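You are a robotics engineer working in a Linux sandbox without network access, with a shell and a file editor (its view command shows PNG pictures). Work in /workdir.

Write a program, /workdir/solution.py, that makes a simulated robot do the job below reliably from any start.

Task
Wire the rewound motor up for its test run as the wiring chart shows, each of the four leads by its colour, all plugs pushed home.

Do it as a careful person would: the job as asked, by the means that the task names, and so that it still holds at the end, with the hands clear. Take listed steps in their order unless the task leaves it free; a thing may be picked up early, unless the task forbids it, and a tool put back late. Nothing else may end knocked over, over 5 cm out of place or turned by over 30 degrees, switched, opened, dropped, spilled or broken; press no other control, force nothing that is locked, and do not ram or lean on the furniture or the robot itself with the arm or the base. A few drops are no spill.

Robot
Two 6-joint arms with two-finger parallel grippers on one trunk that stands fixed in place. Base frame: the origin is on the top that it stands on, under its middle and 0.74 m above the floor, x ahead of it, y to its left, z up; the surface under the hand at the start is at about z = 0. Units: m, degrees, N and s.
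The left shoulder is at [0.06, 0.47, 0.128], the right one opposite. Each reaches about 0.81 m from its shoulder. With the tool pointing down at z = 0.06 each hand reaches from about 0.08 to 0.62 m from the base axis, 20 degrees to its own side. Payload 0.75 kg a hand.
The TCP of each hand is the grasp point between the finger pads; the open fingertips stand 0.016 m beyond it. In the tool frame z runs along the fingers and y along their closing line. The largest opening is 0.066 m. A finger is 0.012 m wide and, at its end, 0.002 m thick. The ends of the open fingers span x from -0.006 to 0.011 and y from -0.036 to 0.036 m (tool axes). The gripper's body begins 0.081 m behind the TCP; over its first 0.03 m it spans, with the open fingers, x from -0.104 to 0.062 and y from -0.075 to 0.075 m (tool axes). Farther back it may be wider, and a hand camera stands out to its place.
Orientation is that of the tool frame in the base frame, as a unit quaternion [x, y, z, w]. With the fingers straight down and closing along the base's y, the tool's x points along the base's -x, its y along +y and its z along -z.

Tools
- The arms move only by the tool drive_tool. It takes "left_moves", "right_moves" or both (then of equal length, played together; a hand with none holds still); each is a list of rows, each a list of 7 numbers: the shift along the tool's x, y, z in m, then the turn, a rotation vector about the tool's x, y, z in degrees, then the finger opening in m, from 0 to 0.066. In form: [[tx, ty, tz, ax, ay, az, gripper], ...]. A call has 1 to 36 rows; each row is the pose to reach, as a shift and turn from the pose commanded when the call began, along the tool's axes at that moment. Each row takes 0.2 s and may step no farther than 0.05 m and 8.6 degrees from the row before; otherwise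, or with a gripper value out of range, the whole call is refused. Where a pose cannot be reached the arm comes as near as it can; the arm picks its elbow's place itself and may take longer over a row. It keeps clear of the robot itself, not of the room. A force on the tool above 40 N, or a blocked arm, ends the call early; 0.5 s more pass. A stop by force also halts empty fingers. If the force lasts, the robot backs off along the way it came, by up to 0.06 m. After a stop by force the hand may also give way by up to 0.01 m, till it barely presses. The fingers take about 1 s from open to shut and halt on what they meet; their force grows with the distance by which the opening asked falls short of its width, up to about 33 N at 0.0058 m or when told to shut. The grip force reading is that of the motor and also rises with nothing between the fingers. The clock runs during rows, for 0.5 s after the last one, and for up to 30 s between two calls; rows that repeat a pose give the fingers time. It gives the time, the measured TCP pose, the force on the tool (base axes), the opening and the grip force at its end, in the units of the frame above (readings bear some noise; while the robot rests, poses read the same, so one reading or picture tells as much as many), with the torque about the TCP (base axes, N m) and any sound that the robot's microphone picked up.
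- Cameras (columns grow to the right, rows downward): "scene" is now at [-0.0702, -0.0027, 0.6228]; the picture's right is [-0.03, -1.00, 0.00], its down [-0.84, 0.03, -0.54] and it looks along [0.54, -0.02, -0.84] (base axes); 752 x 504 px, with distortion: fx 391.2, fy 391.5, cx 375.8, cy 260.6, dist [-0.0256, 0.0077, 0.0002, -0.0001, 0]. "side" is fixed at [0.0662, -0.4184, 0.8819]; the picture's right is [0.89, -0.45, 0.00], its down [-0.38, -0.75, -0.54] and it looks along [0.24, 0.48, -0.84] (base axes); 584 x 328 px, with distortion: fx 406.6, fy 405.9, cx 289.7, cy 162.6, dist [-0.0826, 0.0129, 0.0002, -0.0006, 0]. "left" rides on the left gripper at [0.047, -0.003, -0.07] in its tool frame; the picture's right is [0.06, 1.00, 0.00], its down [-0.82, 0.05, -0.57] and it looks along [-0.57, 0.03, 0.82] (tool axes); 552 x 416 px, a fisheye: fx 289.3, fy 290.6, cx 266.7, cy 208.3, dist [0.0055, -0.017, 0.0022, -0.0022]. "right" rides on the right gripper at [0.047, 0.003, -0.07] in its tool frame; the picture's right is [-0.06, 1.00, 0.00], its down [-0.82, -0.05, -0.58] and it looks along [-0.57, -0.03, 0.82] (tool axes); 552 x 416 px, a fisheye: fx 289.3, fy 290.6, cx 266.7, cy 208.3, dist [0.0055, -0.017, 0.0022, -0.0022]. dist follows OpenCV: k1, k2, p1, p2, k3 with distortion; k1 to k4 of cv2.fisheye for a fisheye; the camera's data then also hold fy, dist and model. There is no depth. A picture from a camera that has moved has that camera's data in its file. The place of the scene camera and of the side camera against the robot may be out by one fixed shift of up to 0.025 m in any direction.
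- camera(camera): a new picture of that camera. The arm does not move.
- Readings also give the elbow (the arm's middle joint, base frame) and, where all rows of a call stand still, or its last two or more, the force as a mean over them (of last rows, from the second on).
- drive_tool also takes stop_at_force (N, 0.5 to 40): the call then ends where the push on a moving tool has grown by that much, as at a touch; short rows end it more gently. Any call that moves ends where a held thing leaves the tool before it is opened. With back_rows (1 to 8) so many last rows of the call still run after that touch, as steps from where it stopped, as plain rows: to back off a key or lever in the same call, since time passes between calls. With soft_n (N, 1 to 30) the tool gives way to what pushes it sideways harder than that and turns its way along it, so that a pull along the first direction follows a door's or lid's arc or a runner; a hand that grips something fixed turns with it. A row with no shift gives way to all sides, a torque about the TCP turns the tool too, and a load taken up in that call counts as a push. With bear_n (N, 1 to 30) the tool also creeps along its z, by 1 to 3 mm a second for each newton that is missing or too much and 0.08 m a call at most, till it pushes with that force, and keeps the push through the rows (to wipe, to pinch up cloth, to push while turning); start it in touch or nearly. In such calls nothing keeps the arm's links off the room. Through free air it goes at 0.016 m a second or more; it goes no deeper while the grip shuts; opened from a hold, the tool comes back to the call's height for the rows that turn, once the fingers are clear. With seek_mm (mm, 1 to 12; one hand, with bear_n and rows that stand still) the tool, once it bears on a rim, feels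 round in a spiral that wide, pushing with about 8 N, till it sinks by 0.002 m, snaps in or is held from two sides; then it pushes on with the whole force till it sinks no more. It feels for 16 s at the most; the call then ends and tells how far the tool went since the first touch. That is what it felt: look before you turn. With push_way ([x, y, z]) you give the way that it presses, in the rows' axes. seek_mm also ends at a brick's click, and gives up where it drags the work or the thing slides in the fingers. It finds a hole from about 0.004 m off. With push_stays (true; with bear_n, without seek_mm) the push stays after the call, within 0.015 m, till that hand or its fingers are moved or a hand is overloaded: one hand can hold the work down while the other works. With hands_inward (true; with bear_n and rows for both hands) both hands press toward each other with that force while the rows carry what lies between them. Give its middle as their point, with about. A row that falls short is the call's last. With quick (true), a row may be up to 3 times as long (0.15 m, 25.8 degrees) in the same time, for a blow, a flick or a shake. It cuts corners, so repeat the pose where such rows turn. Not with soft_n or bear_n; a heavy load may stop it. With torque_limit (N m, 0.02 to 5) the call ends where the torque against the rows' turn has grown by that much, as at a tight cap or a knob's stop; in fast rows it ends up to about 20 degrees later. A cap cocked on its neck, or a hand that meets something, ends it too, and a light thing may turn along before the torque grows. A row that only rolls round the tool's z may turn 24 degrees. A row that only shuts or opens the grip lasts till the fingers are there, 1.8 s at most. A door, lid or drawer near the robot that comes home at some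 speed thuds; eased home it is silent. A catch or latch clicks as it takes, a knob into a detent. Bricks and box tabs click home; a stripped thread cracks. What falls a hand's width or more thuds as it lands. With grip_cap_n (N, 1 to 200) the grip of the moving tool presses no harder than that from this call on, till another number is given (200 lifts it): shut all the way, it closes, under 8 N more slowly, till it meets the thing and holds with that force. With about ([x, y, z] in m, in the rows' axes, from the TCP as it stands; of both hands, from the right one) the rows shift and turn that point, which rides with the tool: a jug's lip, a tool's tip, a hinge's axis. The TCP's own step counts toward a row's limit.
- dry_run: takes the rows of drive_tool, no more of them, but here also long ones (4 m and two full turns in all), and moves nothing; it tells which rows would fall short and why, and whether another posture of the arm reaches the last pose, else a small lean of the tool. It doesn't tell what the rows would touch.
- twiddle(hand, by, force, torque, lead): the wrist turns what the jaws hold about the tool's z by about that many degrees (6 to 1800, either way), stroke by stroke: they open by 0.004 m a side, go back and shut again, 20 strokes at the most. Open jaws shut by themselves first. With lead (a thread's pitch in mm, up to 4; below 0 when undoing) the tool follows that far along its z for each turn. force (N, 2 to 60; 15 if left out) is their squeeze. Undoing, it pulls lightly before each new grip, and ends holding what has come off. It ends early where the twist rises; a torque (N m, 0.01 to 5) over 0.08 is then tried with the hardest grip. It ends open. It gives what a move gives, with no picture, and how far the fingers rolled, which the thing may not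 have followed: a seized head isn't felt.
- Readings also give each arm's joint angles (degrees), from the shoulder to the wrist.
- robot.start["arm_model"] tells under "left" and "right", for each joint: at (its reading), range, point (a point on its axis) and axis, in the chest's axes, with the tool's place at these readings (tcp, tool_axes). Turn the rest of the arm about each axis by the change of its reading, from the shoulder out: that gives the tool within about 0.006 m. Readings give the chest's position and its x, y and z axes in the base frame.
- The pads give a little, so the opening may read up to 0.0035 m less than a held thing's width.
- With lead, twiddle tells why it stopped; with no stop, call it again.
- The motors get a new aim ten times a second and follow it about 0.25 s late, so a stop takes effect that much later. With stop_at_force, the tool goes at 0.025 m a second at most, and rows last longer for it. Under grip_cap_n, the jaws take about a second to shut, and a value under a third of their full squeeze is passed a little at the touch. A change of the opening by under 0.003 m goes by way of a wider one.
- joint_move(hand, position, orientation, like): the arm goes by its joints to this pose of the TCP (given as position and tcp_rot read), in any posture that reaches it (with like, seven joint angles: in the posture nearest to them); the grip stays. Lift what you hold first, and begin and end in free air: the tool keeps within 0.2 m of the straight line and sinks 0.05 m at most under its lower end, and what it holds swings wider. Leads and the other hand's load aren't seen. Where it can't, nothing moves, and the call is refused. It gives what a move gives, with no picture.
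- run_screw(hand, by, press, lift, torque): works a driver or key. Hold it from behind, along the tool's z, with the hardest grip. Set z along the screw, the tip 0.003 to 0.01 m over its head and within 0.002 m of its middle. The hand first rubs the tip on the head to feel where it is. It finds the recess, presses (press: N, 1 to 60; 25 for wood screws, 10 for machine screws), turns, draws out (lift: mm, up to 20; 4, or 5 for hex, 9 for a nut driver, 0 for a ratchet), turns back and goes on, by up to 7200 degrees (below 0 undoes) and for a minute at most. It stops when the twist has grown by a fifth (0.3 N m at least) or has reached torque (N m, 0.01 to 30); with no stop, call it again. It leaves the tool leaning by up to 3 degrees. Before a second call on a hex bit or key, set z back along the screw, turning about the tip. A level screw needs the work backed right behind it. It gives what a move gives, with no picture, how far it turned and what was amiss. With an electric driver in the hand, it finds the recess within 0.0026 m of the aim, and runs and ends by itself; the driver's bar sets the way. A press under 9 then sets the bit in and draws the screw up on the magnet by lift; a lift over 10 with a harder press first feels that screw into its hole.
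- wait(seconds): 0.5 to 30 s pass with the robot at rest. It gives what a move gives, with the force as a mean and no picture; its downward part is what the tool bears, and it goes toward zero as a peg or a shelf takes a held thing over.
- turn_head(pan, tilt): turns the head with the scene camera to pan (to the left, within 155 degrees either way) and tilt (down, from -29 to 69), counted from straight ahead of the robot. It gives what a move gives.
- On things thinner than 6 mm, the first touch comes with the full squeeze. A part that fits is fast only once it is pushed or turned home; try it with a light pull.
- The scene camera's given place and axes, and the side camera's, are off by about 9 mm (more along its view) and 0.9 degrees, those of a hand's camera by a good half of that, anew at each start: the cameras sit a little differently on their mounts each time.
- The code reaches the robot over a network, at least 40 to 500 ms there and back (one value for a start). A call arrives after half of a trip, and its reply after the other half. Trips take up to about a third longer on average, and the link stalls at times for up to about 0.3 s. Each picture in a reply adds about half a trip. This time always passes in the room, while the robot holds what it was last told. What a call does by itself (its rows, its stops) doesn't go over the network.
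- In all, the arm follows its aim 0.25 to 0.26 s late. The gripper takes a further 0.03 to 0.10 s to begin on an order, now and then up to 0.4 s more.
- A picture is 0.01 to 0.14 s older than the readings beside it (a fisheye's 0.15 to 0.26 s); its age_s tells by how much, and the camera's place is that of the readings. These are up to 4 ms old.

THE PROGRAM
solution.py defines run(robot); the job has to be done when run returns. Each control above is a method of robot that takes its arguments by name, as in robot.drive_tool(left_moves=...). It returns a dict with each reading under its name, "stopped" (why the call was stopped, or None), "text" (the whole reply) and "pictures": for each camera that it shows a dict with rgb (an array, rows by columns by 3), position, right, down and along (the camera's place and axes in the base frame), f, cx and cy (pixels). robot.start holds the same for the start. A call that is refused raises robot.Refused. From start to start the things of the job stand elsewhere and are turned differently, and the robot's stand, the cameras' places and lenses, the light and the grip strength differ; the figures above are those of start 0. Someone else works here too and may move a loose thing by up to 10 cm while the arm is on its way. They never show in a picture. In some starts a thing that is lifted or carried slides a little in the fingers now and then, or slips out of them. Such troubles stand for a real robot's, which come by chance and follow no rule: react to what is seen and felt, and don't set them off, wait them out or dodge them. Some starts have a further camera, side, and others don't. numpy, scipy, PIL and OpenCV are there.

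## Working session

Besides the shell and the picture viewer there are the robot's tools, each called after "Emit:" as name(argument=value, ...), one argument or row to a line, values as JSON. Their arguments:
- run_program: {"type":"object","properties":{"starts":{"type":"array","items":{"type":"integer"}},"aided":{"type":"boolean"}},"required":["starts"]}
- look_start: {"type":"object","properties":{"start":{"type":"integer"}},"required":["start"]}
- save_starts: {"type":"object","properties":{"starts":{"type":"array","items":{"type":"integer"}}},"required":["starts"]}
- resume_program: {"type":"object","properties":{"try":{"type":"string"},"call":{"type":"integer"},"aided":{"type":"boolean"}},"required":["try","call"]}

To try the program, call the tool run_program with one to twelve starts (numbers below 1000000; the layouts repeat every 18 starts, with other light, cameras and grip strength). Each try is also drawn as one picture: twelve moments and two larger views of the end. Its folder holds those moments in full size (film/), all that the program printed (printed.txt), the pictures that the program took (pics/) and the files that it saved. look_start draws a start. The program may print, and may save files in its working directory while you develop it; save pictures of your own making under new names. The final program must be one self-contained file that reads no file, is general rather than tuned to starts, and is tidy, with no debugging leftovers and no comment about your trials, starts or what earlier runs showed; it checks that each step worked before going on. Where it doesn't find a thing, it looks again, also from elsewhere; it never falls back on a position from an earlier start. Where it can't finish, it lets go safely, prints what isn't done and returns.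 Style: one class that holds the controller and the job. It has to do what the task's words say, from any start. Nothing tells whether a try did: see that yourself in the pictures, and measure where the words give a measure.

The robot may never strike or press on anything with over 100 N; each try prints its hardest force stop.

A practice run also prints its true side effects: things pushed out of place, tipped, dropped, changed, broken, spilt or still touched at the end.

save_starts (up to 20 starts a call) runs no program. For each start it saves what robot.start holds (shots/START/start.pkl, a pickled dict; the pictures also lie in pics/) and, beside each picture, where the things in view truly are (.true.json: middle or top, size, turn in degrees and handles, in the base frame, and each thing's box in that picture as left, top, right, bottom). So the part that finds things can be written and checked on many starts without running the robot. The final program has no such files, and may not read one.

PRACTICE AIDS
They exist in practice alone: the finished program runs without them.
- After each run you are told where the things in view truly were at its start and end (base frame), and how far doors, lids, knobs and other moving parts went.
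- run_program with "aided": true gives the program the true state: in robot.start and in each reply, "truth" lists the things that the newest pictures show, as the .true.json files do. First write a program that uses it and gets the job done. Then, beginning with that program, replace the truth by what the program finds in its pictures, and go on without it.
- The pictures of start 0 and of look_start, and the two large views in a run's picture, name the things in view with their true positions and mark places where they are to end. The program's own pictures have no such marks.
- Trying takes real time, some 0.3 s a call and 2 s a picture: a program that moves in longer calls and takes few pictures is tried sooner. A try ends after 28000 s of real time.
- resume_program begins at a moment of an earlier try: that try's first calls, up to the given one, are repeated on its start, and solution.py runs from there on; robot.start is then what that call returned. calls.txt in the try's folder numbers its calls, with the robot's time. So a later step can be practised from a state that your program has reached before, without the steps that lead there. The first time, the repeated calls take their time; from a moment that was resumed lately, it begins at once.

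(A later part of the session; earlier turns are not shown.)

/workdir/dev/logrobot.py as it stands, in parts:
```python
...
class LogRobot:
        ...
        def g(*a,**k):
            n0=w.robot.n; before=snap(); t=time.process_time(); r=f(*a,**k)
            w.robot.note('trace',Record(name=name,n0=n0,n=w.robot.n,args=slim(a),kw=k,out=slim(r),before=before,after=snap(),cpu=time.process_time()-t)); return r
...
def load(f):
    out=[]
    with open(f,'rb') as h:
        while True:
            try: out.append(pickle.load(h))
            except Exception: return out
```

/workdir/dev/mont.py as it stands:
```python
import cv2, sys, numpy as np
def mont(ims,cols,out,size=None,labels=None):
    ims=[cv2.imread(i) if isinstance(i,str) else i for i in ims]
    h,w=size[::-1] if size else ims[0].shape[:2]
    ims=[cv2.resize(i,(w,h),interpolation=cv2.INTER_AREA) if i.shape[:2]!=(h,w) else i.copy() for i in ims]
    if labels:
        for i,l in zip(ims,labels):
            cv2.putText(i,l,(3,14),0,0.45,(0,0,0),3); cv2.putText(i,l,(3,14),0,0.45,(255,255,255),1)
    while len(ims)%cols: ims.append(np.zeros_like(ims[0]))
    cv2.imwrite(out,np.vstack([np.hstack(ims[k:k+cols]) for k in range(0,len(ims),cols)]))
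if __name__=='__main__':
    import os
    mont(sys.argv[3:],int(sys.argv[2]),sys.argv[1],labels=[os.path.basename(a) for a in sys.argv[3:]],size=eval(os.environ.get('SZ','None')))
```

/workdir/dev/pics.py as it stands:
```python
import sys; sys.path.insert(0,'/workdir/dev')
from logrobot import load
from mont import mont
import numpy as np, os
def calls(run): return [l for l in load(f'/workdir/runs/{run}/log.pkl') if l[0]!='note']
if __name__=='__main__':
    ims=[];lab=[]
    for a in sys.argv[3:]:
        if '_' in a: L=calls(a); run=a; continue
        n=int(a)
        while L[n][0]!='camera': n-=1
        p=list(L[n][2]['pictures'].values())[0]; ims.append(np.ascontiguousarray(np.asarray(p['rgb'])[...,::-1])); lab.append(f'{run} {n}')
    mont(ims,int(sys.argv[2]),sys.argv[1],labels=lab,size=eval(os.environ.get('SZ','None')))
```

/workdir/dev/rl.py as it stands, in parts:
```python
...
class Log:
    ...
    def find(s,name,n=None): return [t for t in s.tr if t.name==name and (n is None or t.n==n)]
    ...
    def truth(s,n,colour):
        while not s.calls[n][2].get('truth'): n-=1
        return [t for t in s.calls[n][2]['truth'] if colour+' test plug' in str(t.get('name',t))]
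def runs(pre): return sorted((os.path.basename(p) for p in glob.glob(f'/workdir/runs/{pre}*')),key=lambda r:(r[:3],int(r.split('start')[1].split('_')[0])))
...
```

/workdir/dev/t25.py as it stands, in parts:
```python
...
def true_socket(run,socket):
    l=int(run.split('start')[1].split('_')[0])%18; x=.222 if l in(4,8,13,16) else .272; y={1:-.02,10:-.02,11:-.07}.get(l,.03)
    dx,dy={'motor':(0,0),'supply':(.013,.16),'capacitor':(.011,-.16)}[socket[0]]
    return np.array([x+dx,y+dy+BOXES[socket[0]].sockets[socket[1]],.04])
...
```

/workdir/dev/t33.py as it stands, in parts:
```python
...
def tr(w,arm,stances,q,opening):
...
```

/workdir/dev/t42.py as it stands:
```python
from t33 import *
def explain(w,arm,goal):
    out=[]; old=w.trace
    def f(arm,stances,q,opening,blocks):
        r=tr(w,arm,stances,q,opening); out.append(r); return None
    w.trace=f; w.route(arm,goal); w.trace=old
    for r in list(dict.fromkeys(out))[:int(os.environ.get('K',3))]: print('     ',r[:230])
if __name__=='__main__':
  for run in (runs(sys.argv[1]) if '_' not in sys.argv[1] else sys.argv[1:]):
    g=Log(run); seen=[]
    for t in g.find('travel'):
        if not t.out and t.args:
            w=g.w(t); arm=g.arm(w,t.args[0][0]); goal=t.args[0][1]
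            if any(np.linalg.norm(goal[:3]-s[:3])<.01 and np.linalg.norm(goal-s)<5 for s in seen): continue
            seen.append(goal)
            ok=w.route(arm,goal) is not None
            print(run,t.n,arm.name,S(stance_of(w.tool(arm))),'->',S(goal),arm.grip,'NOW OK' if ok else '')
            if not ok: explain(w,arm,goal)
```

Emit:
run_program(
  starts=[55,60,62,64,65,66,67,68,69,71,900008,900010],
  aided=true,
)

```text
start 55: the program ran to its end; ended at 631 s after 383 calls; force stops 0; side effects: none; picture: runs/017_start55/film.png
truly, at the start (base frame, m): red test lead middle [0.409, 0.214, 0.003]; red test plug middle [0.317, 0.272, 0.006], turned -111.0 degrees; red test plug middle [0.302, 0.233, 0.006], turned -111.0 degrees; black test lead middle [0.285, 0.269, 0.003]; black test plug middle [0.22, 0.246, 0.006], turned -105.0 degrees; black test plug middle [0.209, 0.206, 0.006], turned -105.0 degrees; yellow test lead middle [0.36, -0.39, 0.003]; yellow test plug middle [0.26, -0.35, 0.006], turned -101.0 degrees; yellow test plug middle [0.252, -0.391, 0.006], turned -101.0 degrees; blue test lead middle [0.257, -0.297, 0.003]; blue test plug middle [0.161, -0.246, 0.006], turned -107.0 degrees; blue test plug middle [0.149, -0.287, 0.006], turned -107.0 degrees; wiring chart middle [0.613, 0.004, 0.133], turned -90.0 degrees
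truly, at the end (base frame, m): red test lead middle [0.31, 0.076, 0.108]; red test plug middle [0.285, 0.161, 0.052], turned -97.0 degrees; red test plug middle [0.272, -0.002, 0.052], turned -10.0 degrees; black test lead middle [0.229, 0.098, 0.081]; black test plug middle [0.285, 0.119, 0.052], turned -100.0 degrees; black test plug middle [0.272, 0.034, 0.052], turned 30.0 degrees; yellow test lead middle [0.306, -0.098, 0.136]; yellow test plug middle [0.283, -0.159, 0.052], turned -83.0 degrees; yellow test plug middle [0.272, -0.038, 0.052], turned -24.0 degrees; blue test lead middle [0.3, -0.138, 0.137]; blue test plug middle [0.283, -0.201, 0.052], turned -86.0 degrees; blue test plug middle [0.272, -0.074, 0.052], turned -19.0 degrees; knurled lock nut middle [0.315, 0.53, 0.007], turned -90.0 degrees; black shaft collar middle [0.315, 0.6, 0.01], turned -90.0 degrees; slot insulator middle [0.231, 0.676, 0.028], turned 0.0 degrees; green index plate middle [0.32, 0.68, 0.005], turned -90.0 degrees
All four leads are wired as the chart shows, and all plugs are home.
snapsnapsnapsnapsnapsnapsnapsnap

start 60: the program ran to its end; ended at 1241 s after 812 calls; force stops 0; side effects: none; picture: runs/017_start60/film.png
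truly, at the start (base frame, m): red test lead middle [0.413, 0.247, 0.003]; red test plug middle [0.334, 0.319, 0.006], turned -126.0 degrees; red test plug middle [0.31, 0.285, 0.006], turned -126.0 degrees; black test lead middle [0.347, 0.415, 0.003]; black test plug middle [0.24, 0.427, 0.006], turned -85.0 degrees; black test plug middle [0.243, 0.386, 0.006], turned -85.0 degrees; yellow test lead middle [0.469, -0.358, 0.003]; yellow test plug middle [0.369, -0.317, 0.006], turned -101.0 degrees; yellow test plug middle [0.361, -0.358, 0.006], turned -101.0 degrees; blue test lead middle [0.297, -0.239, 0.003]; blue test plug middle [0.221, -0.162, 0.006], turned -124.0 degrees; blue test plug middle [0.197, -0.197, 0.006], turned -124.0 degrees; wiring chart middle [0.613, 0.024, 0.133], turned -89.0 degrees
truly, at the end (base frame, m): red test lead middle [0.313, 0.128, 0.1]; red test plug middle [0.285, 0.211, 0.052], turned -96.0 degrees; red test plug middle [0.272, 0.048, 0.052], turned -23.0 degrees; black test lead middle [0.329, 0.131, 0.111]; black test plug middle [0.272, 0.084, 0.052], turned -145.0 degrees; black test plug middle [0.285, 0.169, 0.052], turned -107.0 degrees; yellow test lead middle [0.309, -0.047, 0.133]; yellow test plug middle [0.283, -0.109, 0.052], turned -81.0 degrees; yellow test plug middle [0.272, 0.012, 0.052], turned -5.0 degrees; blue test lead middle [0.313, -0.086, 0.118]; blue test plug middle [0.272, -0.024, 0.052], turned -153.0 degrees; blue test plug middle [0.283, -0.151, 0.052], turned -95.0 degrees; slot insulator middle [0.231, 0.556, 0.028], turned 0.0 degrees; slot insulator middle [0.231, 0.59, 0.028], turned 0.0 degrees; knurled lock nut middle [0.315, 0.58, 0.007], turned -90.0 degrees; slot insulator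 middle [0.231, 0.624, 0.028], turned 0.0 degrees
All four leads are wired as the chart shows, and all plugs are home.
snapsnapsnappopsnappopsnapsnapsnapsnapsnappopsnappopsnappopsnapsnap

start 62: the program ran to its end; ended at 663 s after 490 calls; force stops 0; side effects: none; picture: runs/017_start62/film.png
truly, at the start (base frame, m): red test lead middle [0.418, 0.331, 0.003]; red test plug middle [0.31, 0.317, 0.006], turned -71.0 degrees; red test plug middle [0.323, 0.277, 0.006], turned -72.0 degrees; black test lead middle [0.278, 0.313, 0.003]; black test plug middle [0.172, 0.331, 0.006], turned -88.0 degrees; black test plug middle [0.173, 0.289, 0.006], turned -88.0 degrees; yellow test lead middle [0.399, -0.353, 0.003]; yellow test plug middle [0.302, -0.305, 0.006], turned -105.0 degrees; yellow test plug middle [0.29, -0.345, 0.006], turned -106.0 degrees; blue test lead middle [0.223, -0.263, 0.003]; blue test plug middle [0.146, -0.187, 0.006], turned -123.0 degrees; blue test plug middle [0.123, -0.222, 0.006], turned -123.0 degrees; wiring chart middle [0.562, 0.015, 0.133], turned -89.0 degrees
truly, at the end (base frame, m): red test lead middle [0.264, 0.126, 0.097]; red test plug middle [0.235, 0.211, 0.052], turned -99.0 degrees; red test plug middle [0.222, 0.048, 0.052], turned -7.0 degrees; black test lead middle [0.276, 0.134, 0.12]; black test plug middle [0.235, 0.169, 0.052], turned -104.0 degrees; black test plug middle [0.222, 0.084, 0.052], turned -28.0 degrees; yellow test lead middle [0.272, -0.043, 0.117]; yellow test plug middle [0.233, -0.109, 0.052], turned -84.0 degrees; yellow test plug middle [0.222, 0.012, 0.052], turned -24.0 degrees; blue test lead middle [0.263, -0.092, 0.116]; blue test plug middle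 [0.222, -0.024, 0.052], turned -98.0 degrees; blue test plug middle [0.233, -0.151, 0.052], turned -83.0 degrees; slot insulator middle [0.181, 0.556, 0.028], turned 0.0 degrees; knurled lock nut middle [0.265, 0.58, 0.007], turned -90.0 degrees; slot insulator middle [0.181, 0.59, 0.028], turned 0.0 degrees; slot insulator middle [0.181, 0.624, 0.028], turned 0.0 degrees
All four leads are wired as the chart shows, and all plugs are home.
snapsnapsnappopsnapsnapsnapsnapsnapsnap

start 64: the program ran to its end; ended at 582 s after 448 calls; force stops 0; side effects: none; picture: runs/017_start64/film.png
truly, at the start (base frame, m): red test lead middle [0.362, 0.214, 0.003]; red test plug middle [0.262, 0.236, 0.006], turned -103.0 degrees; red test plug middle [0.253, 0.196, 0.006], turned -103.0 degrees; black test lead middle [0.276, 0.281, 0.003]; black test plug middle [0.181, 0.333, 0.006], turned -108.0 degrees; black test plug middle [0.168, 0.293, 0.006], turned -108.0 degrees; yellow test lead middle [0.363, -0.439, 0.003]; yellow test plug middle [0.264, -0.393, 0.006], turned -104.0 degrees; yellow test plug middle [0.254, -0.434, 0.006], turned -104.0 degrees; blue test lead middle [0.465, -0.326, 0.003]; blue test plug middle [0.368, -0.278, 0.006], turned -105.0 degrees; blue test plug middle [0.357, -0.319, 0.006], turned -105.0 degrees; wiring chart middle [0.619, -0.02, 0.133], turned -90.0 degrees
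truly, at the end (base frame, m): red test lead middle [0.291, 0.119, 0.07]; red test plug middle [0.285, 0.161, 0.052], turned -87.0 degrees; red test plug middle [0.272, -0.002, 0.052], turned -28.0 degrees; black test lead middle [0.308, 0.071, 0.142]; black test plug middle [0.272, 0.034, 0.052], turned -155.0 degrees; black test plug middle [0.285, 0.119, 0.055], turned -108.0 degrees; yellow test lead middle [0.304, -0.098, 0.137]; yellow test plug middle [0.283, -0.159, 0.052], turned -85.0 degrees; yellow test plug middle [0.272, -0.038, 0.052], turned -19.0 degrees; blue test lead middle [0.305, -0.137, 0.133]; blue test plug middle [0.283, -0.201, 0.052], turned -86.0 degrees; blue test plug middle [0.272, -0.074, 0.052], turned -40.0 degrees; knurled lock nut middle [0.315, 0.53, 0.007], turned -90.0 degrees; black shaft collar middle [0.315, 0.6, 0.01], turned -90.0 degrees; insulator peg board middle [0.23, 0.608, 0.012], turned -90.0 degrees; slot insulator middle [0.231, 0.642, 0.028], turned 0.0 degrees
All four leads are wired as the chart shows, and all plugs are home.
snappopsnapsnapsnapsnapsnapsnapsnapsnap

start 65: the program ran to its end; ended at 28 s after 26 calls; force stops 0; side effects: none; picture: runs/017_start65/film.png
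truly, at the start (base frame, m): red test lead middle [0.232, 0.129, 0.003]; red test plug middle [0.166, 0.1, 0.006], turned -101.0 degrees; red test plug middle [0.158, 0.059, 0.006], turned -101.0 degrees; black test lead middle [0.283, 0.3, 0.003]; black test plug middle [0.176, 0.287, 0.006], turned -72.0 degrees; black test plug middle [0.188, 0.247, 0.006], turned -72.0 degrees; yellow test lead middle [0.484, -0.398, 0.003]; yellow test plug middle [0.376, -0.391, 0.006], turned -82.0 degrees; yellow test plug middle [0.382, -0.433, 0.006], turned -82.0 degrees; blue test lead middle [0.237, -0.334, 0.003]; blue test plug middle [0.147, -0.274, 0.006], turned -112.0 degrees; blue test plug middle [0.131, -0.313, 0.006], turned -112.0 degrees; wiring chart middle [0.611, 0.046, 0.133], turned -88.0 degrees
truly, at the end (base frame, m): red test lead middle [0.232, 0.129, 0.003]; red test plug middle [0.166, 0.1, 0.006], turned -101.0 degrees; red test plug middle [0.158, 0.059, 0.006], turned -101.0 degrees; black test lead middle [0.283, 0.3, 0.003]; black test plug middle [0.176, 0.287, 0.006], turned -72.0 degrees; black test plug middle [0.188, 0.247, 0.006], turned -72.0 degrees; yellow test lead middle [0.484, -0.398, 0.003]; yellow test plug middle [0.376, -0.391, 0.006], turned -82.0 degrees; yellow test plug middle [0.382, -0.433, 0.006], turned -82.0 degrees; blue test lead middle [0.237, -0.334, 0.003]; blue test plug middle [0.147, -0.274, 0.006], turned -112.0 degrees; blue test plug middle [0.131, -0.313, 0.006], turned -112.0 degrees; wiring chart middle [0.611, 0.046, 0.133], turned -88.0 degrees
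Not done: the red lead is not home in LIVE on the supply.
Not done: the red lead is not home in RUN on the motor.
Not done: the black lead is not home in NEUTRAL on the supply.
Not done: the black lead is not home in COMMON on the motor.
Not done: the yellow lead is not home in CAP A on the capacitor.
Not done: the yellow lead is not home in AUX on the motor.
Not done: the blue lead is not home in CAP B on the capacitor.
Not done: the blue lead is not home in START on the motor.

start 66: the program ran to its end; ended at 1050 s after 663 calls; force stops 0; side effects: none; picture: runs/017_start66/film.png
truly, at the start (base frame, m): red test lead middle [0.348, 0.335, 0.003]; red test plug middle [0.24, 0.308, 0.006], turned -54.0 degrees; red test plug middle [0.265, 0.274, 0.006], turned -54.0 degrees; black test lead middle [0.409, 0.401, 0.003]; black test plug middle [0.302, 0.415, 0.006], turned -86.0 degrees; black test plug middle [0.305, 0.373, 0.006], turned -86.0 degrees; yellow test lead middle [0.273, -0.313, 0.003]; yellow test plug middle [0.17, -0.281, 0.006], turned -96.0 degrees; yellow test plug middle [0.165, -0.322, 0.006], turned -96.0 degrees; blue test lead middle [0.384, -0.271, 0.003]; blue test plug middle [0.288, -0.221, 0.006], turned -106.0 degrees; blue test plug middle [0.276, -0.261, 0.006], turned -106.0 degrees; wiring chart middle [0.604, -0.042, 0.133], turned -92.0 degrees
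truly, at the end (base frame, m): red test lead middle [0.31, 0.124, 0.08]; red test plug middle [0.285, 0.211, 0.052], turned -97.0 degrees; red test plug middle [0.272, 0.048, 0.052], turned -97.0 degrees; black test lead middle [0.329, 0.125, 0.114]; black test plug middle [0.272, 0.084, 0.052], turned -144.0 degrees; black test plug middle [0.285, 0.169, 0.052], turned -95.0 degrees; yellow test lead middle [0.309, -0.047, 0.133]; yellow test plug middle [0.283, -0.109, 0.052], turned -80.0 degrees; yellow test plug middle [0.272, 0.012, 0.052], turned -10.0 degrees; blue test lead middle [0.313, -0.085, 0.117]; blue test plug middle [0.272, -0.024, 0.052], turned -157.0 degrees; blue test plug middle [0.283, -0.151, 0.052], turned -86.0 degrees; black shaft collar middle [0.315, 0.65, 0.01], turned -90.0 degrees; insulator peg board middle [0.23, 0.658, 0.012], turned -90.0 degrees; wiring chart middle [0.604, -0.042, 0.133], turned -92.0 degrees
All four leads are wired as the chart shows, and all plugs are home.
snappopsnapsnapsnappopsnappopsnapsnapsnapsnapsnapsnap

start 67: the program ran to its end; ended at 527 s after 345 calls; force stops 0; side effects: none; picture: runs/017_start67/film.png
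truly, at the start (base frame, m): red test lead middle [0.218, 0.265, 0.003]; red test plug middle [0.11, 0.265, 0.006], turned -80.0 degrees; red test plug middle [0.117, 0.224, 0.006], turned -74.0 degrees; black test lead middle [0.283, 0.353, 0.003]; black test plug middle [0.176, 0.364, 0.006], turned -85.0 degrees; black test plug middle [0.179, 0.323, 0.006], turned -85.0 degrees; yellow test lead middle [0.287, -0.385, 0.003]; yellow test plug middle [0.205, -0.314, 0.006], turned -120.0 degrees; yellow test plug middle [0.184, -0.35, 0.006], turned -120.0 degrees; blue test lead middle [0.319, -0.226, 0.003]; blue test plug middle [0.211, -0.22, 0.006], turned -82.0 degrees; blue test plug middle [0.217, -0.262, 0.006], turned -82.0 degrees; wiring chart middle [0.565, -0.007, 0.133], turned -91.0 degrees
truly, at the end (base frame, m): red test lead middle [0.26, 0.127, 0.12]; red test plug middle [0.222, 0.048, 0.052], turned -166.0 degrees; red test plug middle [0.235, 0.211, 0.052], turned -95.0 degrees; black test lead middle [0.258, 0.123, 0.141]; black test plug middle [0.222, 0.084, 0.052], turned -150.0 degrees; black test plug middle [0.235, 0.169, 0.052], turned -98.0 degrees; yellow test lead middle [0.259, -0.047, 0.133]; yellow test plug middle [0.233, -0.109, 0.052], turned -83.0 degrees; yellow test plug middle [0.222, 0.012, 0.052], turned -9.0 degrees; blue test lead middle [0.262, -0.082, 0.118]; blue test plug middle [0.222, -0.024, 0.052], turned -174.0 degrees; blue test plug middle [0.233, -0.151, 0.052], turned -84.0 degrees; slot insulator middle [0.181, 0.556, 0.028], turned 0.0 degrees; slot insulator middle [0.181, 0.59, 0.028], turned 0.0 degrees; insulator peg board middle [0.18, 0.658, 0.012], turned -90.0 degrees; wiring chart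 middle [0.565, -0.007, 0.133], turned -91.0 degrees
All four leads are wired as the chart shows, and all plugs are home.
snapsnapsnapsnapsnapsnapsnapsnap

start 68: the program ran to its end; ended at 463 s after 359 calls; force stops 0; side effects: none; picture: runs/017_start68/film.png
truly, at the start (base frame, m): red test lead middle [0.275, 0.345, 0.003]; red test plug middle [0.167, 0.324, 0.006], turned -65.0 degrees; red test plug middle [0.185, 0.286, 0.006], turned -65.0 degrees; black test lead middle [0.389, 0.45, 0.003]; black test plug middle [0.283, 0.427, 0.006], turned -67.0 degrees; black test plug middle [0.3, 0.389, 0.006], turned -67.0 degrees; yellow test lead middle [0.351, -0.3, 0.003]; yellow test plug middle [0.243, -0.291, 0.006], turned -84.0 degrees; yellow test plug middle [0.247, -0.333, 0.006], turned -84.0 degrees; blue test lead middle [0.244, -0.187, 0.003]; blue test plug middle [0.172, -0.125, 0.006], turned -67.0 degrees; blue test plug middle [0.189, -0.163, 0.006], turned -67.0 degrees; wiring chart middle [0.61, 0.025, 0.133], turned -89.0 degrees
truly, at the end (base frame, m): red test lead middle [0.312, 0.127, 0.118]; red test plug middle [0.272, 0.048, 0.052], turned -160.0 degrees; red test plug middle [0.285, 0.211, 0.052], turned -95.0 degrees; black test lead middle [0.309, 0.123, 0.141]; black test plug middle [0.272, 0.084, 0.052], turned -147.0 degrees; black test plug middle [0.285, 0.169, 0.052], turned -97.0 degrees; yellow test lead middle [0.305, -0.047, 0.136]; yellow test plug middle [0.283, -0.109, 0.052], turned -79.0 degrees; yellow test plug middle [0.272, 0.012, 0.052], turned -11.0 degrees; blue test lead middle [0.245, -0.108, 0.059]; blue test plug middle [0.283, -0.151, 0.052], turned -89.0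 degrees; blue test plug middle [0.272, -0.024, 0.052], turned -109.0 degrees; slot insulator middle [0.231, 0.556, 0.028], turned 0.0 degrees; knurled lock nut middle [0.315, 0.58, 0.007], turned -90.0 degrees; black shaft collar middle [0.315, 0.65, 0.01], turned -90.0 degrees; insulator peg board middle [0.23, 0.658, 0.012], turned -90.0 degrees
All four leads are wired as the chart shows, and all plugs are home.
snapsnapsnapsnapsnapsnapsnapsnap

start 69: the program ran to its end; ended at 464 s after 324 calls; force stops 0; side effects: none; picture: runs/017_start69/film.png
truly, at the start (base frame, m): red test lead middle [0.273, 0.302, 0.003]; red test plug middle [0.166, 0.286, 0.006], turned -70.0 degrees; red test plug middle [0.18, 0.247, 0.006], turned -70.0 degrees; black test lead middle [0.459, 0.366, 0.003]; black test plug middle [0.351, 0.378, 0.006], turned -85.0 degrees; black test plug middle [0.356, 0.34, 0.006], turned -88.0 degrees; yellow test lead middle [0.448, -0.253, 0.003]; yellow test plug middle [0.35, -0.298, 0.006], turned -54.0 degrees; yellow test plug middle [0.374, -0.332, 0.006], turned -54.0 degrees; blue test lead middle [0.237, -0.215, 0.003]; blue test plug middle [0.139, -0.17, 0.006], turned -103.0 degrees; blue test plug middle [0.129, -0.211, 0.006], turned -103.0 degrees; wiring chart middle [0.608, 0.016, 0.133], turned -90.0 degrees
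truly, at the end (base frame, m): red test lead middle [0.31, 0.127, 0.119]; red test plug middle [0.272, 0.048, 0.052], turned -164.0 degrees; red test plug middle [0.285, 0.211, 0.052], turned -97.0 degrees; black test lead middle [0.309, 0.122, 0.14]; black test plug middle [0.272, 0.084, 0.052], turned -143.0 degrees; black test plug middle [0.285, 0.169, 0.052], turned -94.0 degrees; yellow test lead middle [0.307, -0.047, 0.134]; yellow test plug middle [0.283, -0.109, 0.052], turned -83.0 degrees; yellow test plug middle [0.272, 0.012, 0.052], turned -8.0 degrees; blue test lead middle [0.303, -0.088, 0.135]; blue test plug middle [0.283, -0.151, 0.052], turned -83.0 degrees; blue test plug middle [0.272, -0.024, 0.052], turned -16.0 degrees; slot insulator middle [0.231, 0.556, 0.028], turned 0.0 degrees; slot insulator middle [0.231, 0.59, 0.028], turned 0.0 degrees; insulator peg board middle [0.23, 0.658, 0.012], turned -90.0 degrees
All four leads are wired as the chart shows, and all plugs are home.
snapsnapsnapsnapsnapsnapsnapsnap

start 71: the program ran to its end; ended at 554 s after 325 calls; force stops 0; side effects: none; picture: runs/017_start71/film.png
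truly, at the start (base frame, m): red test lead middle [0.307, 0.279, 0.003]; red test plug middle [0.201, 0.299, 0.006], turned -90.0 degrees; red test plug middle [0.201, 0.257, 0.006], turned -90.0 degrees; black test lead middle [0.435, 0.387, 0.003]; black test plug middle [0.331, 0.42, 0.006], turned -96.0 degrees; black test plug middle [0.327, 0.378, 0.006], turned -96.0 degrees; yellow test lead middle [0.325, -0.296, 0.003]; yellow test plug middle [0.221, -0.326, 0.006], turned -63.0 degrees; yellow test plug middle [0.24, -0.363, 0.006], turned -63.0 degrees; blue test lead middle [0.356, -0.203, 0.016]; blue test plug middle [0.253, -0.236, 0.006], turned -51.0 degrees; blue test plug middle [0.279, -0.268, 0.006], turned -51.0 degrees; wiring chart middle [0.613, -0.088, 0.133], turned -91.0 degrees; slot insulator middle [0.231, 0.556, 0.028], turned 0.0 degrees
truly, at the end (base frame, m): red test lead middle [0.312, 0.126, 0.117]; red test plug middle [0.272, 0.048, 0.052], turned -160.0 degrees; red test plug middle [0.285, 0.211, 0.052], turned -96.0 degrees; black test lead middle [0.311, 0.122, 0.139]; black test plug middle [0.272, 0.084, 0.052], turned -144.0 degrees; black test plug middle [0.285, 0.169, 0.052], turned -97.0 degrees; yellow test lead middle [0.312, -0.046, 0.131]; yellow test plug middle [0.283, -0.109, 0.052], turned -82.0 degrees; yellow test plug middle [0.272, 0.012, 0.052], turned -27.0 degrees; blue test lead middle [0.309, -0.081, 0.114]; blue test plug middle [0.272, -0.024, 0.052], turned -133.0 degrees; blue test plug middle [0.283, -0.151, 0.052], turned -84.0 degrees; slot insulator middle [0.231, 0.59, 0.028], turned 0.0 degrees; knurled lock nut middle [0.315, 0.58, 0.007], turned -90.0 degrees; slot insulator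 middle [0.231, 0.624, 0.028], turned 0.0 degrees; slot insulator middle [0.231, 0.658, 0.028], turned 0.0 degrees
All four leads are wired as the chart shows, and all plugs are home.
snapsnapsnapsnapsnapsnapsnapsnap

start 900008: the program ran to its end; ended at 776 s after 559 calls; force stops 0; side effects: none; picture: runs/017_start900008/film.png
truly, at the start (base frame, m): red test lead middle [0.418, 0.331, 0.003]; red test plug middle [0.311, 0.317, 0.006], turned -71.0 degrees; red test plug middle [0.323, 0.277, 0.006], turned -72.0 degrees; black test lead middle [0.278, 0.313, 0.003]; black test plug middle [0.172, 0.331, 0.006], turned -88.0 degrees; black test plug middle [0.173, 0.289, 0.006], turned -88.0 degrees; yellow test lead middle [0.399, -0.353, 0.003]; yellow test plug middle [0.302, -0.305, 0.006], turned -106.0 degrees; yellow test plug middle [0.29, -0.345, 0.006], turned -106.0 degrees; blue test lead middle [0.223, -0.263, 0.003]; blue test plug middle [0.146, -0.187, 0.006], turned -123.0 degrees; blue test plug middle [0.123, -0.222, 0.006], turned -123.0 degrees; wiring chart middle [0.562, 0.015, 0.133], turned -89.0 degrees; slot insulator middle [0.181, 0.556, 0.028], turned 0.0 degrees
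truly, at the end (base frame, m): red test lead middle [0.265, 0.126, 0.086]; red test plug middle [0.235, 0.211, 0.052], turned -96.0 degrees; red test plug middle [0.222, 0.048, 0.052], turned 17.0 degrees; black test lead middle [0.278, 0.134, 0.11]; black test plug middle [0.235, 0.169, 0.052], turned -100.0 degrees; black test plug middle [0.222, 0.084, 0.052], turned 15.0 degrees; yellow test lead middle [0.274, -0.048, 0.112]; yellow test plug middle [0.233, -0.109, 0.052], turned -77.0 degrees; yellow test plug middle [0.222, 0.012, 0.052], turned -19.0 degrees; blue test lead middle [0.269, -0.091, 0.102]; blue test plug middle [0.222, -0.024, 0.052], turned -159.0 degrees; blue test plug middle [0.233, -0.151, 0.052], turned -83.0 degrees; black shaft collar middle [0.265, 0.65, 0.01], turned -90.0 degrees; insulator peg board middle [0.18, 0.658, 0.012], turned -90.0 degrees; wiring chart middle [0.562, 0.015, 0.133], turned -89.0 degrees
All four leads are wired as the chart shows, and all plugs are home.
snappopsnapsnapsnappopsnapsnapsnappopsnapsnapsnappopsnapsnap

start 900010: the program ran to its end; ended at 691 s after 507 calls; force stops 0; side effects: none; picture: runs/017_start900010/film.png
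truly, at the start (base frame, m): red test lead middle [0.362, 0.214, 0.003]; red test plug middle [0.262, 0.236, 0.006], turned -103.0 degrees; red test plug middle [0.253, 0.196, 0.006], turned -103.0 degrees; black test lead middle [0.276, 0.281, 0.003]; black test plug middle [0.181, 0.333, 0.006], turned -108.0 degrees; black test plug middle [0.168, 0.293, 0.006], turned -108.0 degrees; yellow test lead middle [0.363, -0.439, 0.003]; yellow test plug middle [0.264, -0.393, 0.006], turned -104.0 degrees; yellow test plug middle [0.254, -0.434, 0.006], turned -104.0 degrees; blue test lead middle [0.465, -0.326, 0.003]; blue test plug middle [0.368, -0.278, 0.006], turned -105.0 degrees; blue test plug middle [0.357, -0.319, 0.006], turned -105.0 degrees; wiring chart middle [0.619, -0.02, 0.133], turned -90.0 degrees
truly, at the end (base frame, m): red test lead middle [0.28, 0.109, 0.076]; red test plug middle [0.285, 0.161, 0.052], turned -88.0 degrees; red test plug middle [0.272, -0.002, 0.052], turned -82.0 degrees; black test lead middle [0.282, 0.125, 0.086]; black test plug middle [0.272, 0.034, 0.052], turned -144.0 degrees; black test plug middle [0.285, 0.119, 0.052], turned -93.0 degrees; yellow test lead middle [0.324, -0.099, 0.112]; yellow test plug middle [0.283, -0.159, 0.052], turned -77.0 degrees; yellow test plug middle [0.272, -0.038, 0.052], turned -31.0 degrees; blue test lead middle [0.32, -0.139, 0.097]; blue test plug middle [0.272, -0.074, 0.052], turned 163.0 degrees; blue test plug middle [0.283, -0.201, 0.052], turned -75.0 degrees; slot insulator middle [0.231, 0.506, 0.028], turned 0.0 degrees; slot insulator middle [0.231, 0.54, 0.028], turned 0.0 degrees; knurled lock nut middle [0.315, 0.53, 0.007], turned -90.0 degrees; slot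 insulator middle [0.231, 0.574, 0.028], turned 0.0 degrees
All four leads are wired as the chart shows, and all plugs are home.
snappopsnapsnapsnappopsnapsnapsnappopsnapsnapsnappopsnapsnap
```

```bash
cd /workdir/dev && python3 notes.py 017_start64 -b | cut -c1-220; python3 notes.py 017_start65 -b | cut -c1-200; cat t38.py
```

```text
# 017_start64
56  sup red ok ; 59? 61? 63? 65? 65 travel FAILED [454. 329. 187.  -0. -20.   0.]no route
67? 69? 71? 85 unplug from 71 ('supply', 'red')
89 hoist from 85 
112  sup red ok ; 150  mot red ok ; 189 push True  [ 0.3 -0.2  2.1]/17
191  sup black ok ; 208 push True  [0.4 0.2 2.5]/18
210 press_home from 191 ('supply', 'black')
245  mot black ok ; 283  cap yellow ok ; 319  mot yellow ok ; 350 push False  [-0.3  0.5 12.6]/4
372  cap blue ok ; 410  mot blue ok ; 444 push True snap [-0.1  0.7 -1.4]/16
446 press_home from 425 ('supply', 'black')

# 017_start65
1 travel FAILED [270. 300. 200. -25. -15.   0.]None
4 travel FAILED [270. 150. 230.   0. -12.   0.]None
7 travel FAILED [294.  85.  93.  -0.  28.   0.]None
10 travel FAILED [320.  83.  92.  -0.  -6.   0.]None
12 travel FAILED [309.  81. 117.  -0.   2.   0.]no route
13 travel FAILED [333.  82.  97.  -0. -18.   0.]no route
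14 travel FAILED [316.  79. 143.  -0.  -4.   0.]no route
16 travel FAILED [252. -79. 123.  -0.  28.   0.]no route
17 travel FAILED [303. -79. 122.  -0.  -6.   0.]no route
18 travel FAILED [287. -81. 147.  -0.   2.   0.]no route
19 travel FAILED [322. -80. 127.  -0. -18.   0.]no route
20 travel FAILED [297. -83. 173.  -0.  -4.   0.]no route
21 travel FAILED [270. 320. 210.   0. -15.   0.]no route
25 travel FAILED [270. 320. 210.   0. -15.   0.]no route

from rl import *
A=[];B=[];C=[]
for run in runs(sys.argv[1]):
  g=Log(run); s=''
  for t in g.find('inspect')[:4]:
    s+=' ||'
    for l in [l for l in g.find('look') if t.n0<l.n<=t.n]:
        w,arm,v=g.view(l.n); s+=' |'
        for c in LEADS[arm.name]:
            p=w.socket(t.args[1],c); r=standing_plug(v,c,p); s+=f" {'-' if r is None else round(r*1e3)}"; A.append(r); B.append(standing_plug(v,c,p-.004*UP))
  print(s)
  for l in g.find('look'):
      if len(l.out.marks)>6 and l.out.pose[2,3]<.17:
        w,arm,v=g.view(l.n)
        for c in CHART:
            for b in CHART[c]:
                p=w.socket(b,c)
                if (b,c) not in w.plugged and np.linalg.norm(p-v.pose[:3,3])<.19 and np.linalg.norm(p-carry(w.tool(arm),GRIP))>.07: C.append(standing_plug(v,c,p))
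for X in (A,B,C): print(len(X),'none',sum(x is None for x in X),'home',sum(x is not None and x<.002 for x in X))
```

```bash
cd /workdir && cat runs/017_start65/calls.txt | cut -c1-60 | tr '\n' ';' | cut -c1-1500; SZ="(368,277)" python3 dev/pics.py v/a.png 4 017_start65 2 3 5 6 8 9 11 12 14 16 18 20 22 24 25 26
```

```text
1 1.9 s drive_tool;2 2.0 s camera;3 2.2 s camera;4 4.1 s drive_tool;5 4.2 s camera;6 4.9 s camera;7 9.4 s drive_tool;8 9.5 s camera;9 9.9 s camera;10 13.3 s drive_tool;11 13.4 s camera;12 13.8 s camera;13 14.2 s camera;14 14.7 s camera;15 15.2 s camera;16 17.3 s drive_tool;17 17.4 s camera;18 18.1 s camera;19 18.6 s camera;20 19.1 s camera;21 19.6 s camera;22 22.7 s drive_tool;23 22.8 s camera;24 25.1 s drive_tool;25 25.2 s camera;26 28.2 s drive_tool;
```

View /workdir/v/a.png

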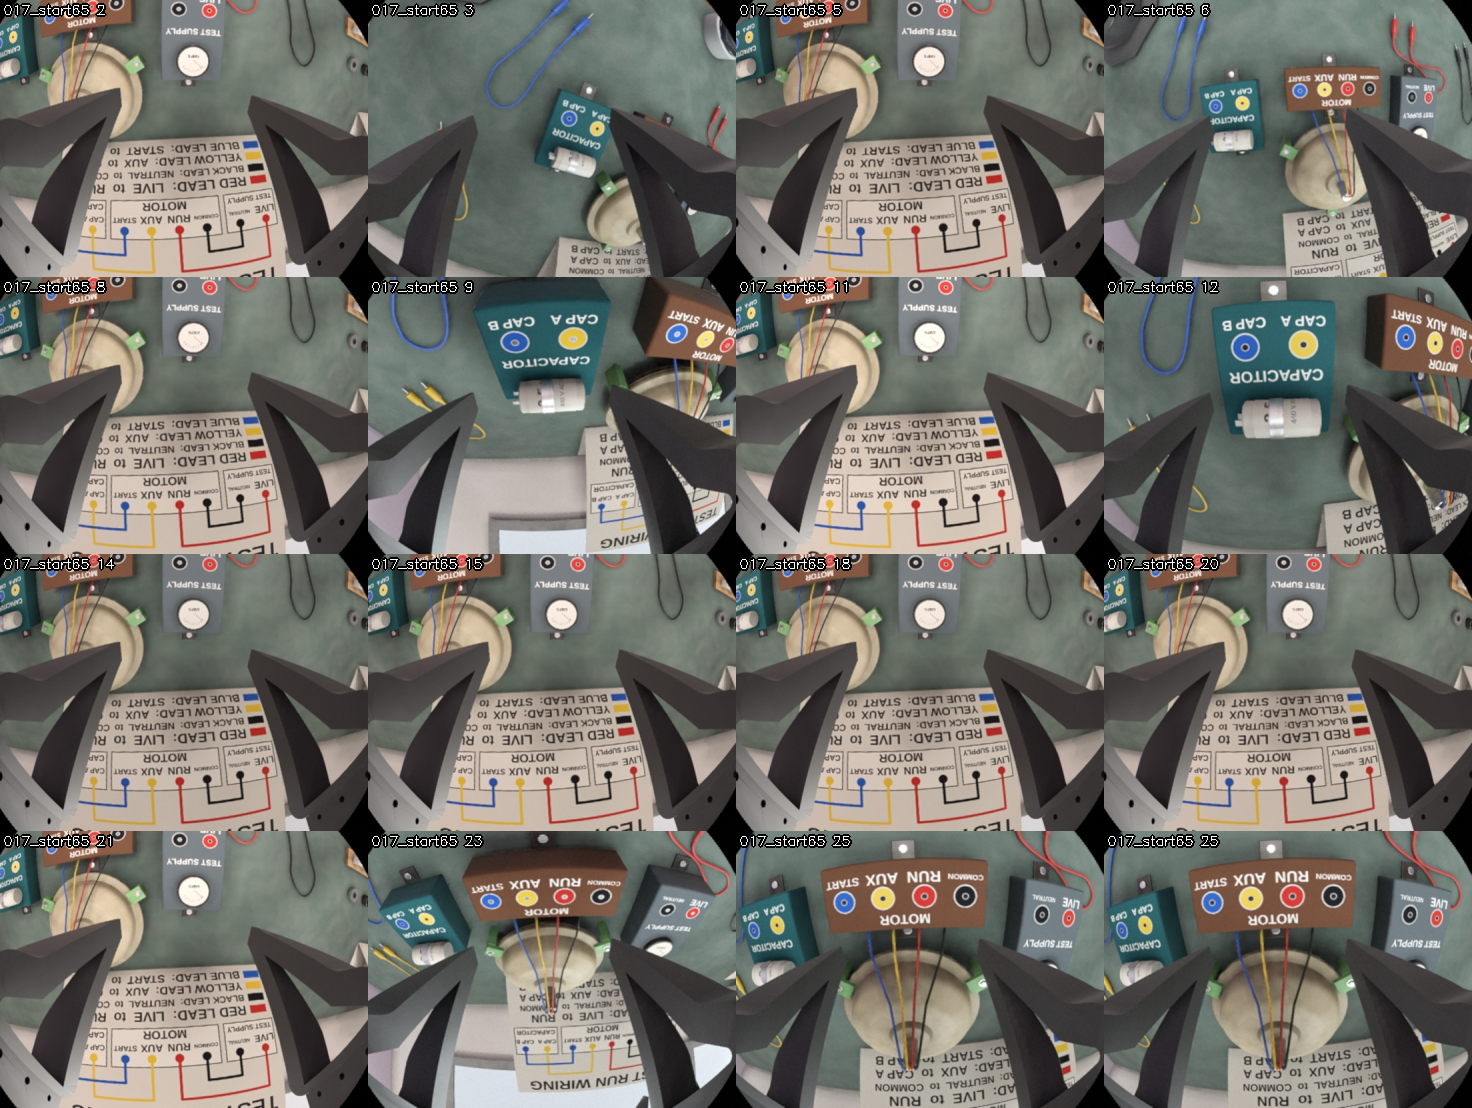

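```bash
cd /workdir/dev && K=2 python3 t42.py 017_start65 | head -4 | sed 's/  */ /g'; cat > t46.py <<'E'
from rl import *
rows=[]
for run in runs('0'):
    try:
        with open(f'/workdir/runs/{run}/log.pkl','rb') as h: s=pickle.load(h)[2]
        rows.append((run,s))
    except Exception: pass
for i in range(18): rows.append((f'shot{i}',pickle.load(open(f'/workdir/shots/{i}/start.pkl','rb'))))
A=[]
for r,s in rows:
    try: A.append(np.r_[np.array(s['left_position'])*1e3,s['left_joint angles'],np.array(s['right_position'])*1e3,s['right_joint angles']])
    except Exception: continue
    if '65' in r or r=='shot11' or '47' in r: print(r,A[-1])
A=np.array(A); print(A.min(0)); print(A.max(0)); print(A.std(0))
E
python3 t46.py
```

```text
017_start65 1 left [349.1 54.2 237.6 -0.1 -0.9 1.4] -> [270. 300. 200. -25. -15. 0.] 0.066 
 unreach [341.2 78.8 233.9 -2.6 -2.3 1.2] [ 55. 46.9 10.9 0. 123.9 54.9]
 unreach [322.7 54.2 234.6 -2.1 -2.1 1.3] [ 55. 46.9 10.9 0. 123.9 54.9]
017_start65 4 left [349.2 53.6 233.8 -0.1 -1.3 1.7] -> [270. 150. 230. 0. -12. 0.] 0.066 
016_start47 [ 278.9   81.   296.    60.7   22.9    0.    44.6    0.   113.2   60.5  348.4 -232.3  261.3   39.5    3.6    0.    79.3   -0.1   97.7   39.4]
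017_start65 [ 351.3   53.9  249.6   55.    46.9    0.    10.9    0.   123.9   54.9  287.4 -207.7  282.7   49.1   -1.2    0.    80.9    0.   100.6   49. ]
shot11 [ 348.8   66.   258.4   54.5   36.6    0.    28.7    0.   115.4   54.3  307.  -177.5  260.6   49.8    5.4    0.    77.     0.    98.2   49.7]
[ 256.7   53.9   77.1   49.4    2.1    0.    10.9  -74.1   58.    49.3  268.1 -296.9  201.6   35.2   -9.9    0.    38.1   -0.1   89.8   34.9]
[351.3 216.6 307.5  77.1  46.9   0.  137.4   0.1 123.9 131.2 348.4 -78.  320.2  60.6  31.4   0.  106.4   3.5 111.7  60.6]
[17.1 33.5 29.4  4.2  8.6  0.  15.8  9.3  7.7 10.4 27.3 39.3 16.8  4.4  8.2  0.  11.9  0.4  4.2  4.4]
```

```bash
cd /workdir/dev && cat > t47.py <<'E'
from rl import *
from t25 import true_socket
run=sys.argv[1]; g=Log(run); sock=(sys.argv[2],sys.argv[3]); ts=true_socket(run,sock); last=None
B={t.n:t for t in g.find('bear')}
for a,b in zip(map(int,sys.argv[4::2]),map(int,sys.argv[5::2])):
  for n in range(a,min(b+1,len(g.calls))):
    c=g.calls[n]; s=''
    if c[0]=='camera' and c[2].get('truth'):
        L=g.truth(n,sock[1])
        if L: tr=min(L,key=lambda x:np.linalg.norm(x['centre']-ts)); s=f"true {(tr['centre']-ts)*1e3} tilt {tr['tilt']}"
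    if n in B: s+=f" f{B[n].out[1]:.0f} z{(B[n].args[2][2]+B[n].out[0][2])*1e3:.1f}"
    if c[2].get('heard'): s+=' '+str(c[2]['heard'])
    if s: print(n,s,end=' |')
  print()
E
python3 t47.py 017_start64 supply black 168 215 416 448; cd ..; SZ="(552,416)" python3 dev/pics.py v/a.png 3 017_start64 171 193 419 421 423 427
```

```text
168 true [-38.   6.  62.] tilt 2 |170 true [ 1. -1. 41.] tilt 2 |172  f-2 z70.2 |173  f-3 z67.6 |174  f-2 z66.6 |175  f-0 z65.5 |176  f1 z64.3 |177  f1 z61.9 |178  f1 z60.2 |179  f3 z59.5 |180  f5 z59.1 |181  f7 z58.9 |182  f8 z58.4 |183  f10 z58.0 |184  f11 z57.3 |185  f13 z57.0 |186  f15 z56.8 |187  f17 z56.4 |188  f18 z55.2 |189  f1 z55.1 |193 true [-0. -0. 15.] tilt 1 |198  f2 z59.1 |199  f5 z59.1 |200  f7 z59.1 |201  f9 z59.2 |202  f11 z59.1 |203  f13 z58.9 |204  f14 z58.2 |205  f16 z57.4 |206  f18 z57.5 |207  f20 z57.6 |208  f3 z59.1 |213 true [-0. -0. 16.] tilt 1 |215 true [-0. -0. 16.] tilt 1 |
417 true [-0. -0. 16.] tilt 1 |419 true [-0. -0. 16.] tilt 1 |421 true [-0. -0. 16.] tilt 1 |423 true [-0. -0. 16.] tilt 1 |425 true [-0. -0. 16.] tilt 1 |427 true [-0. -0. 16.] tilt 1 |433  f1 z57.1 |434  f3 z56.9 |435  f5 z56.8 |436  f6 z56.5 |437  f8 z56.3 |438  f10 z56.2 |439  f12 z56.0 |440  f14 z55.9 |441  f16 z55.1 |442  f16 z53.6 snap |443  f19 z52.9 |444  f1 z52.7 |
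```

View /workdir/v/a.png

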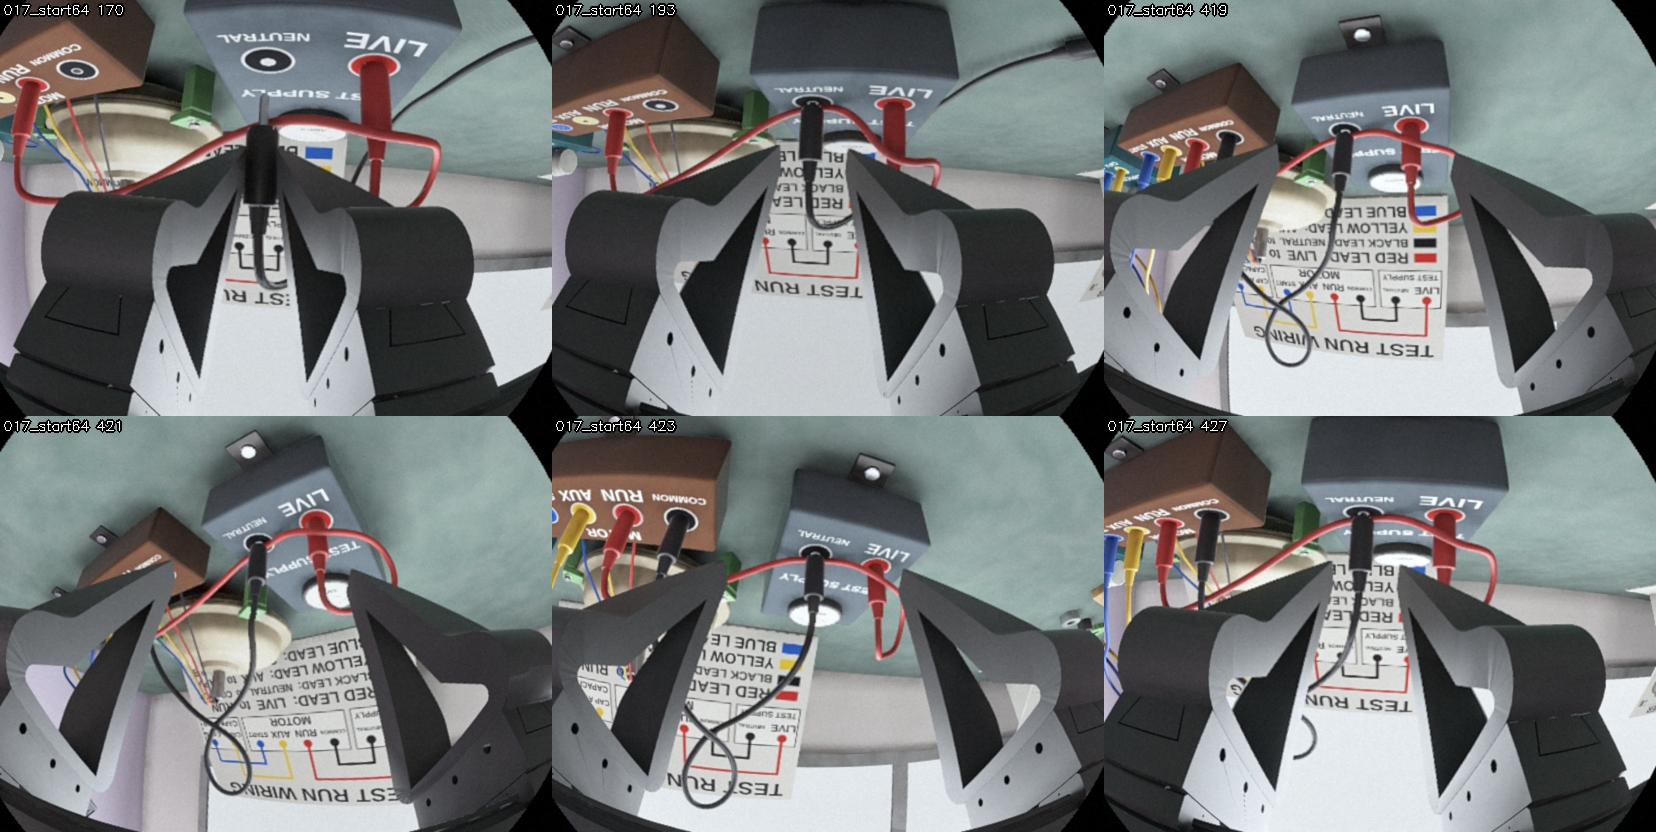

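```bash
cd /workdir; SZ="(552,416)" python3 dev/pics.py v/a.png 3 017_start64 152 168 213; cd dev; for r in 60 66 62; do python3 notes.py 017_start$r -b | cut -c1-250; done
```

```text
# 017_start60
56  sup red ok ; 69 held_plug [ 2.9  0.  12.4] l75.1 a0 -> [ 4.   0.6 12.4] l60.9 a5
94 push True  [1.2 0.9 1.4]/17
96  mot red ok ; 111 press_home from 96 ('motor', 'red')
149  sup black ok ; 154? 160? 164? 166? 168? 170? 172? 174? 176? 178? 190 unplug from 178 ('supply', 'black')
194 hoist from 190 
217  sup black ok ; 225? 233? 239? 242? 244? 246? 248? 250? 252? 254? 268 unplug from 254 ('supply', 'black')
272 hoist from 268 
296  sup black ok ; 302? 340  cap yellow ok ; 370 push False  [-0.   1.1 13.3]/5
388  mot yellow ok ; 418 push False  [ 0.   1.4 13.2]/4
437  cap blue ok ; 450 held_plug [ 4.4 -0.  13. ] l90.5 a0 -> [ 4.4  0.  12.9] l90.3 a6
454 lay_down from 450 
466 pinch False [,310.,-304.,,4.,74.2,-15.,,0.,] off[0.6 2.2 0.6] w2.4
501 push False  [ 0.3  0.7 14.2]/6
513 push False  [ 0.6  0.5 13.9]/5
535  mot blue ok ; 551? 557? 563? 566? 568? 570? 572? 574? 576? 578? 590 unplug from 578 ('supply', 'black')
594 hoist from 590 
617  sup black ok ; 625? 633? 639? 642? 644? 646? 648? 650? 652? 654? 666 unplug from 654 ('supply', 'black')
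670 hoist from 666 
694  sup black ok ; 697? 699? 701? 703? 705? 707? 709? 721 unplug from 709 ('supply', 'black')
725 hoist from 721 
746  sup black ok ; 753? 801  mot black ok ; 
# 017_start66
57 push True snap [0.  0.3 1.5]/16
59  sup red ok ; 73 push True  [ 1.1 -0.   2. ]/17
75 press_home from 59 ('supply', 'red')
83? 91? 99? 101? 103? 105? 107? 109? 111? 113? 126 unplug from 113 ('supply', 'red')
130 hoist from 126 
155  sup red ok ; 170 held_plug [ 4.4  0.  13.3] l63.9 a0 -> [ 3.6  0.5 13. ] l42.8 a6
185 push False  [ 1.4 -0.9 10.9]/5
196 push False  [ 0.8 -0.1 10.5]/5
216 push True  [3.1 0.3 2.4]/17
218  mot red ok ; 234 press_home from 218 ('motor', 'red')
273  sup black ok ; 276? 282? 286? 292? 294? 296? 298? 300? 302? 304? 306? 321 unplug from 306 ('supply', 'black')
325 hoist from 321 
347  sup black ok ; 354? 360? 366? 368? 370? 372? 374? 376? 378? 380? 394 unplug from 380 ('supply', 'black')
398 hoist from 394 
422  sup black ok ; 429? 466  cap yellow ok ; 503  mot yellow ok ; 543  cap blue ok ; 550? 561 pinch True [,272.,-196.,,6.,52.3,0.,30.,] off[0.1 0.1 2.1] w10.6
563 held_plug [ 3.2 -0.  13.4] l90.1 a0 -> [ 0.2 -0.5 13.2] l93.2 a6
567 lay_down from 563 
605  mot blue ok ; 651  mot black ok ; 
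# 017_start62
57  sup red ok ; 63? 80 held_plug [ 3.2  0.  11.2] l87.6 a0 -> None
84 lay_down from 80 
120  mot red ok ; 157  sup black ok ; 163? 177 pinch True [170.,270.,5.,-21.8,-20.,0.,] off[-4.3 -3.3  3.4] w10.8
179 held_plug [-0.5  0.  14. ] l69.4 a0 -> [ 1.6  0.  15.7] l70.3 a11
183 lay_down from 179 
190? 197? 205? 207? 209? 211? 213? 215? 217? 219? 233 unplug from 219 ('supply', 'black')
237 hoist from 233 
261  sup black ok ; 268? 281 held_plug [ 3.2  0.  12.1] l68.8 a0 -> [ 5.1  0.1 12.9] l54.3 a6
296 push False  [ 0.8 -0.4 12.1]/4
307 push False  [ 0.9 -0.8 12.2]/5
327  mot black ok ; 364  cap yellow ok ; 402  mot yellow ok ; 441  cap blue ok ; 480  mot blue ok ; 
```

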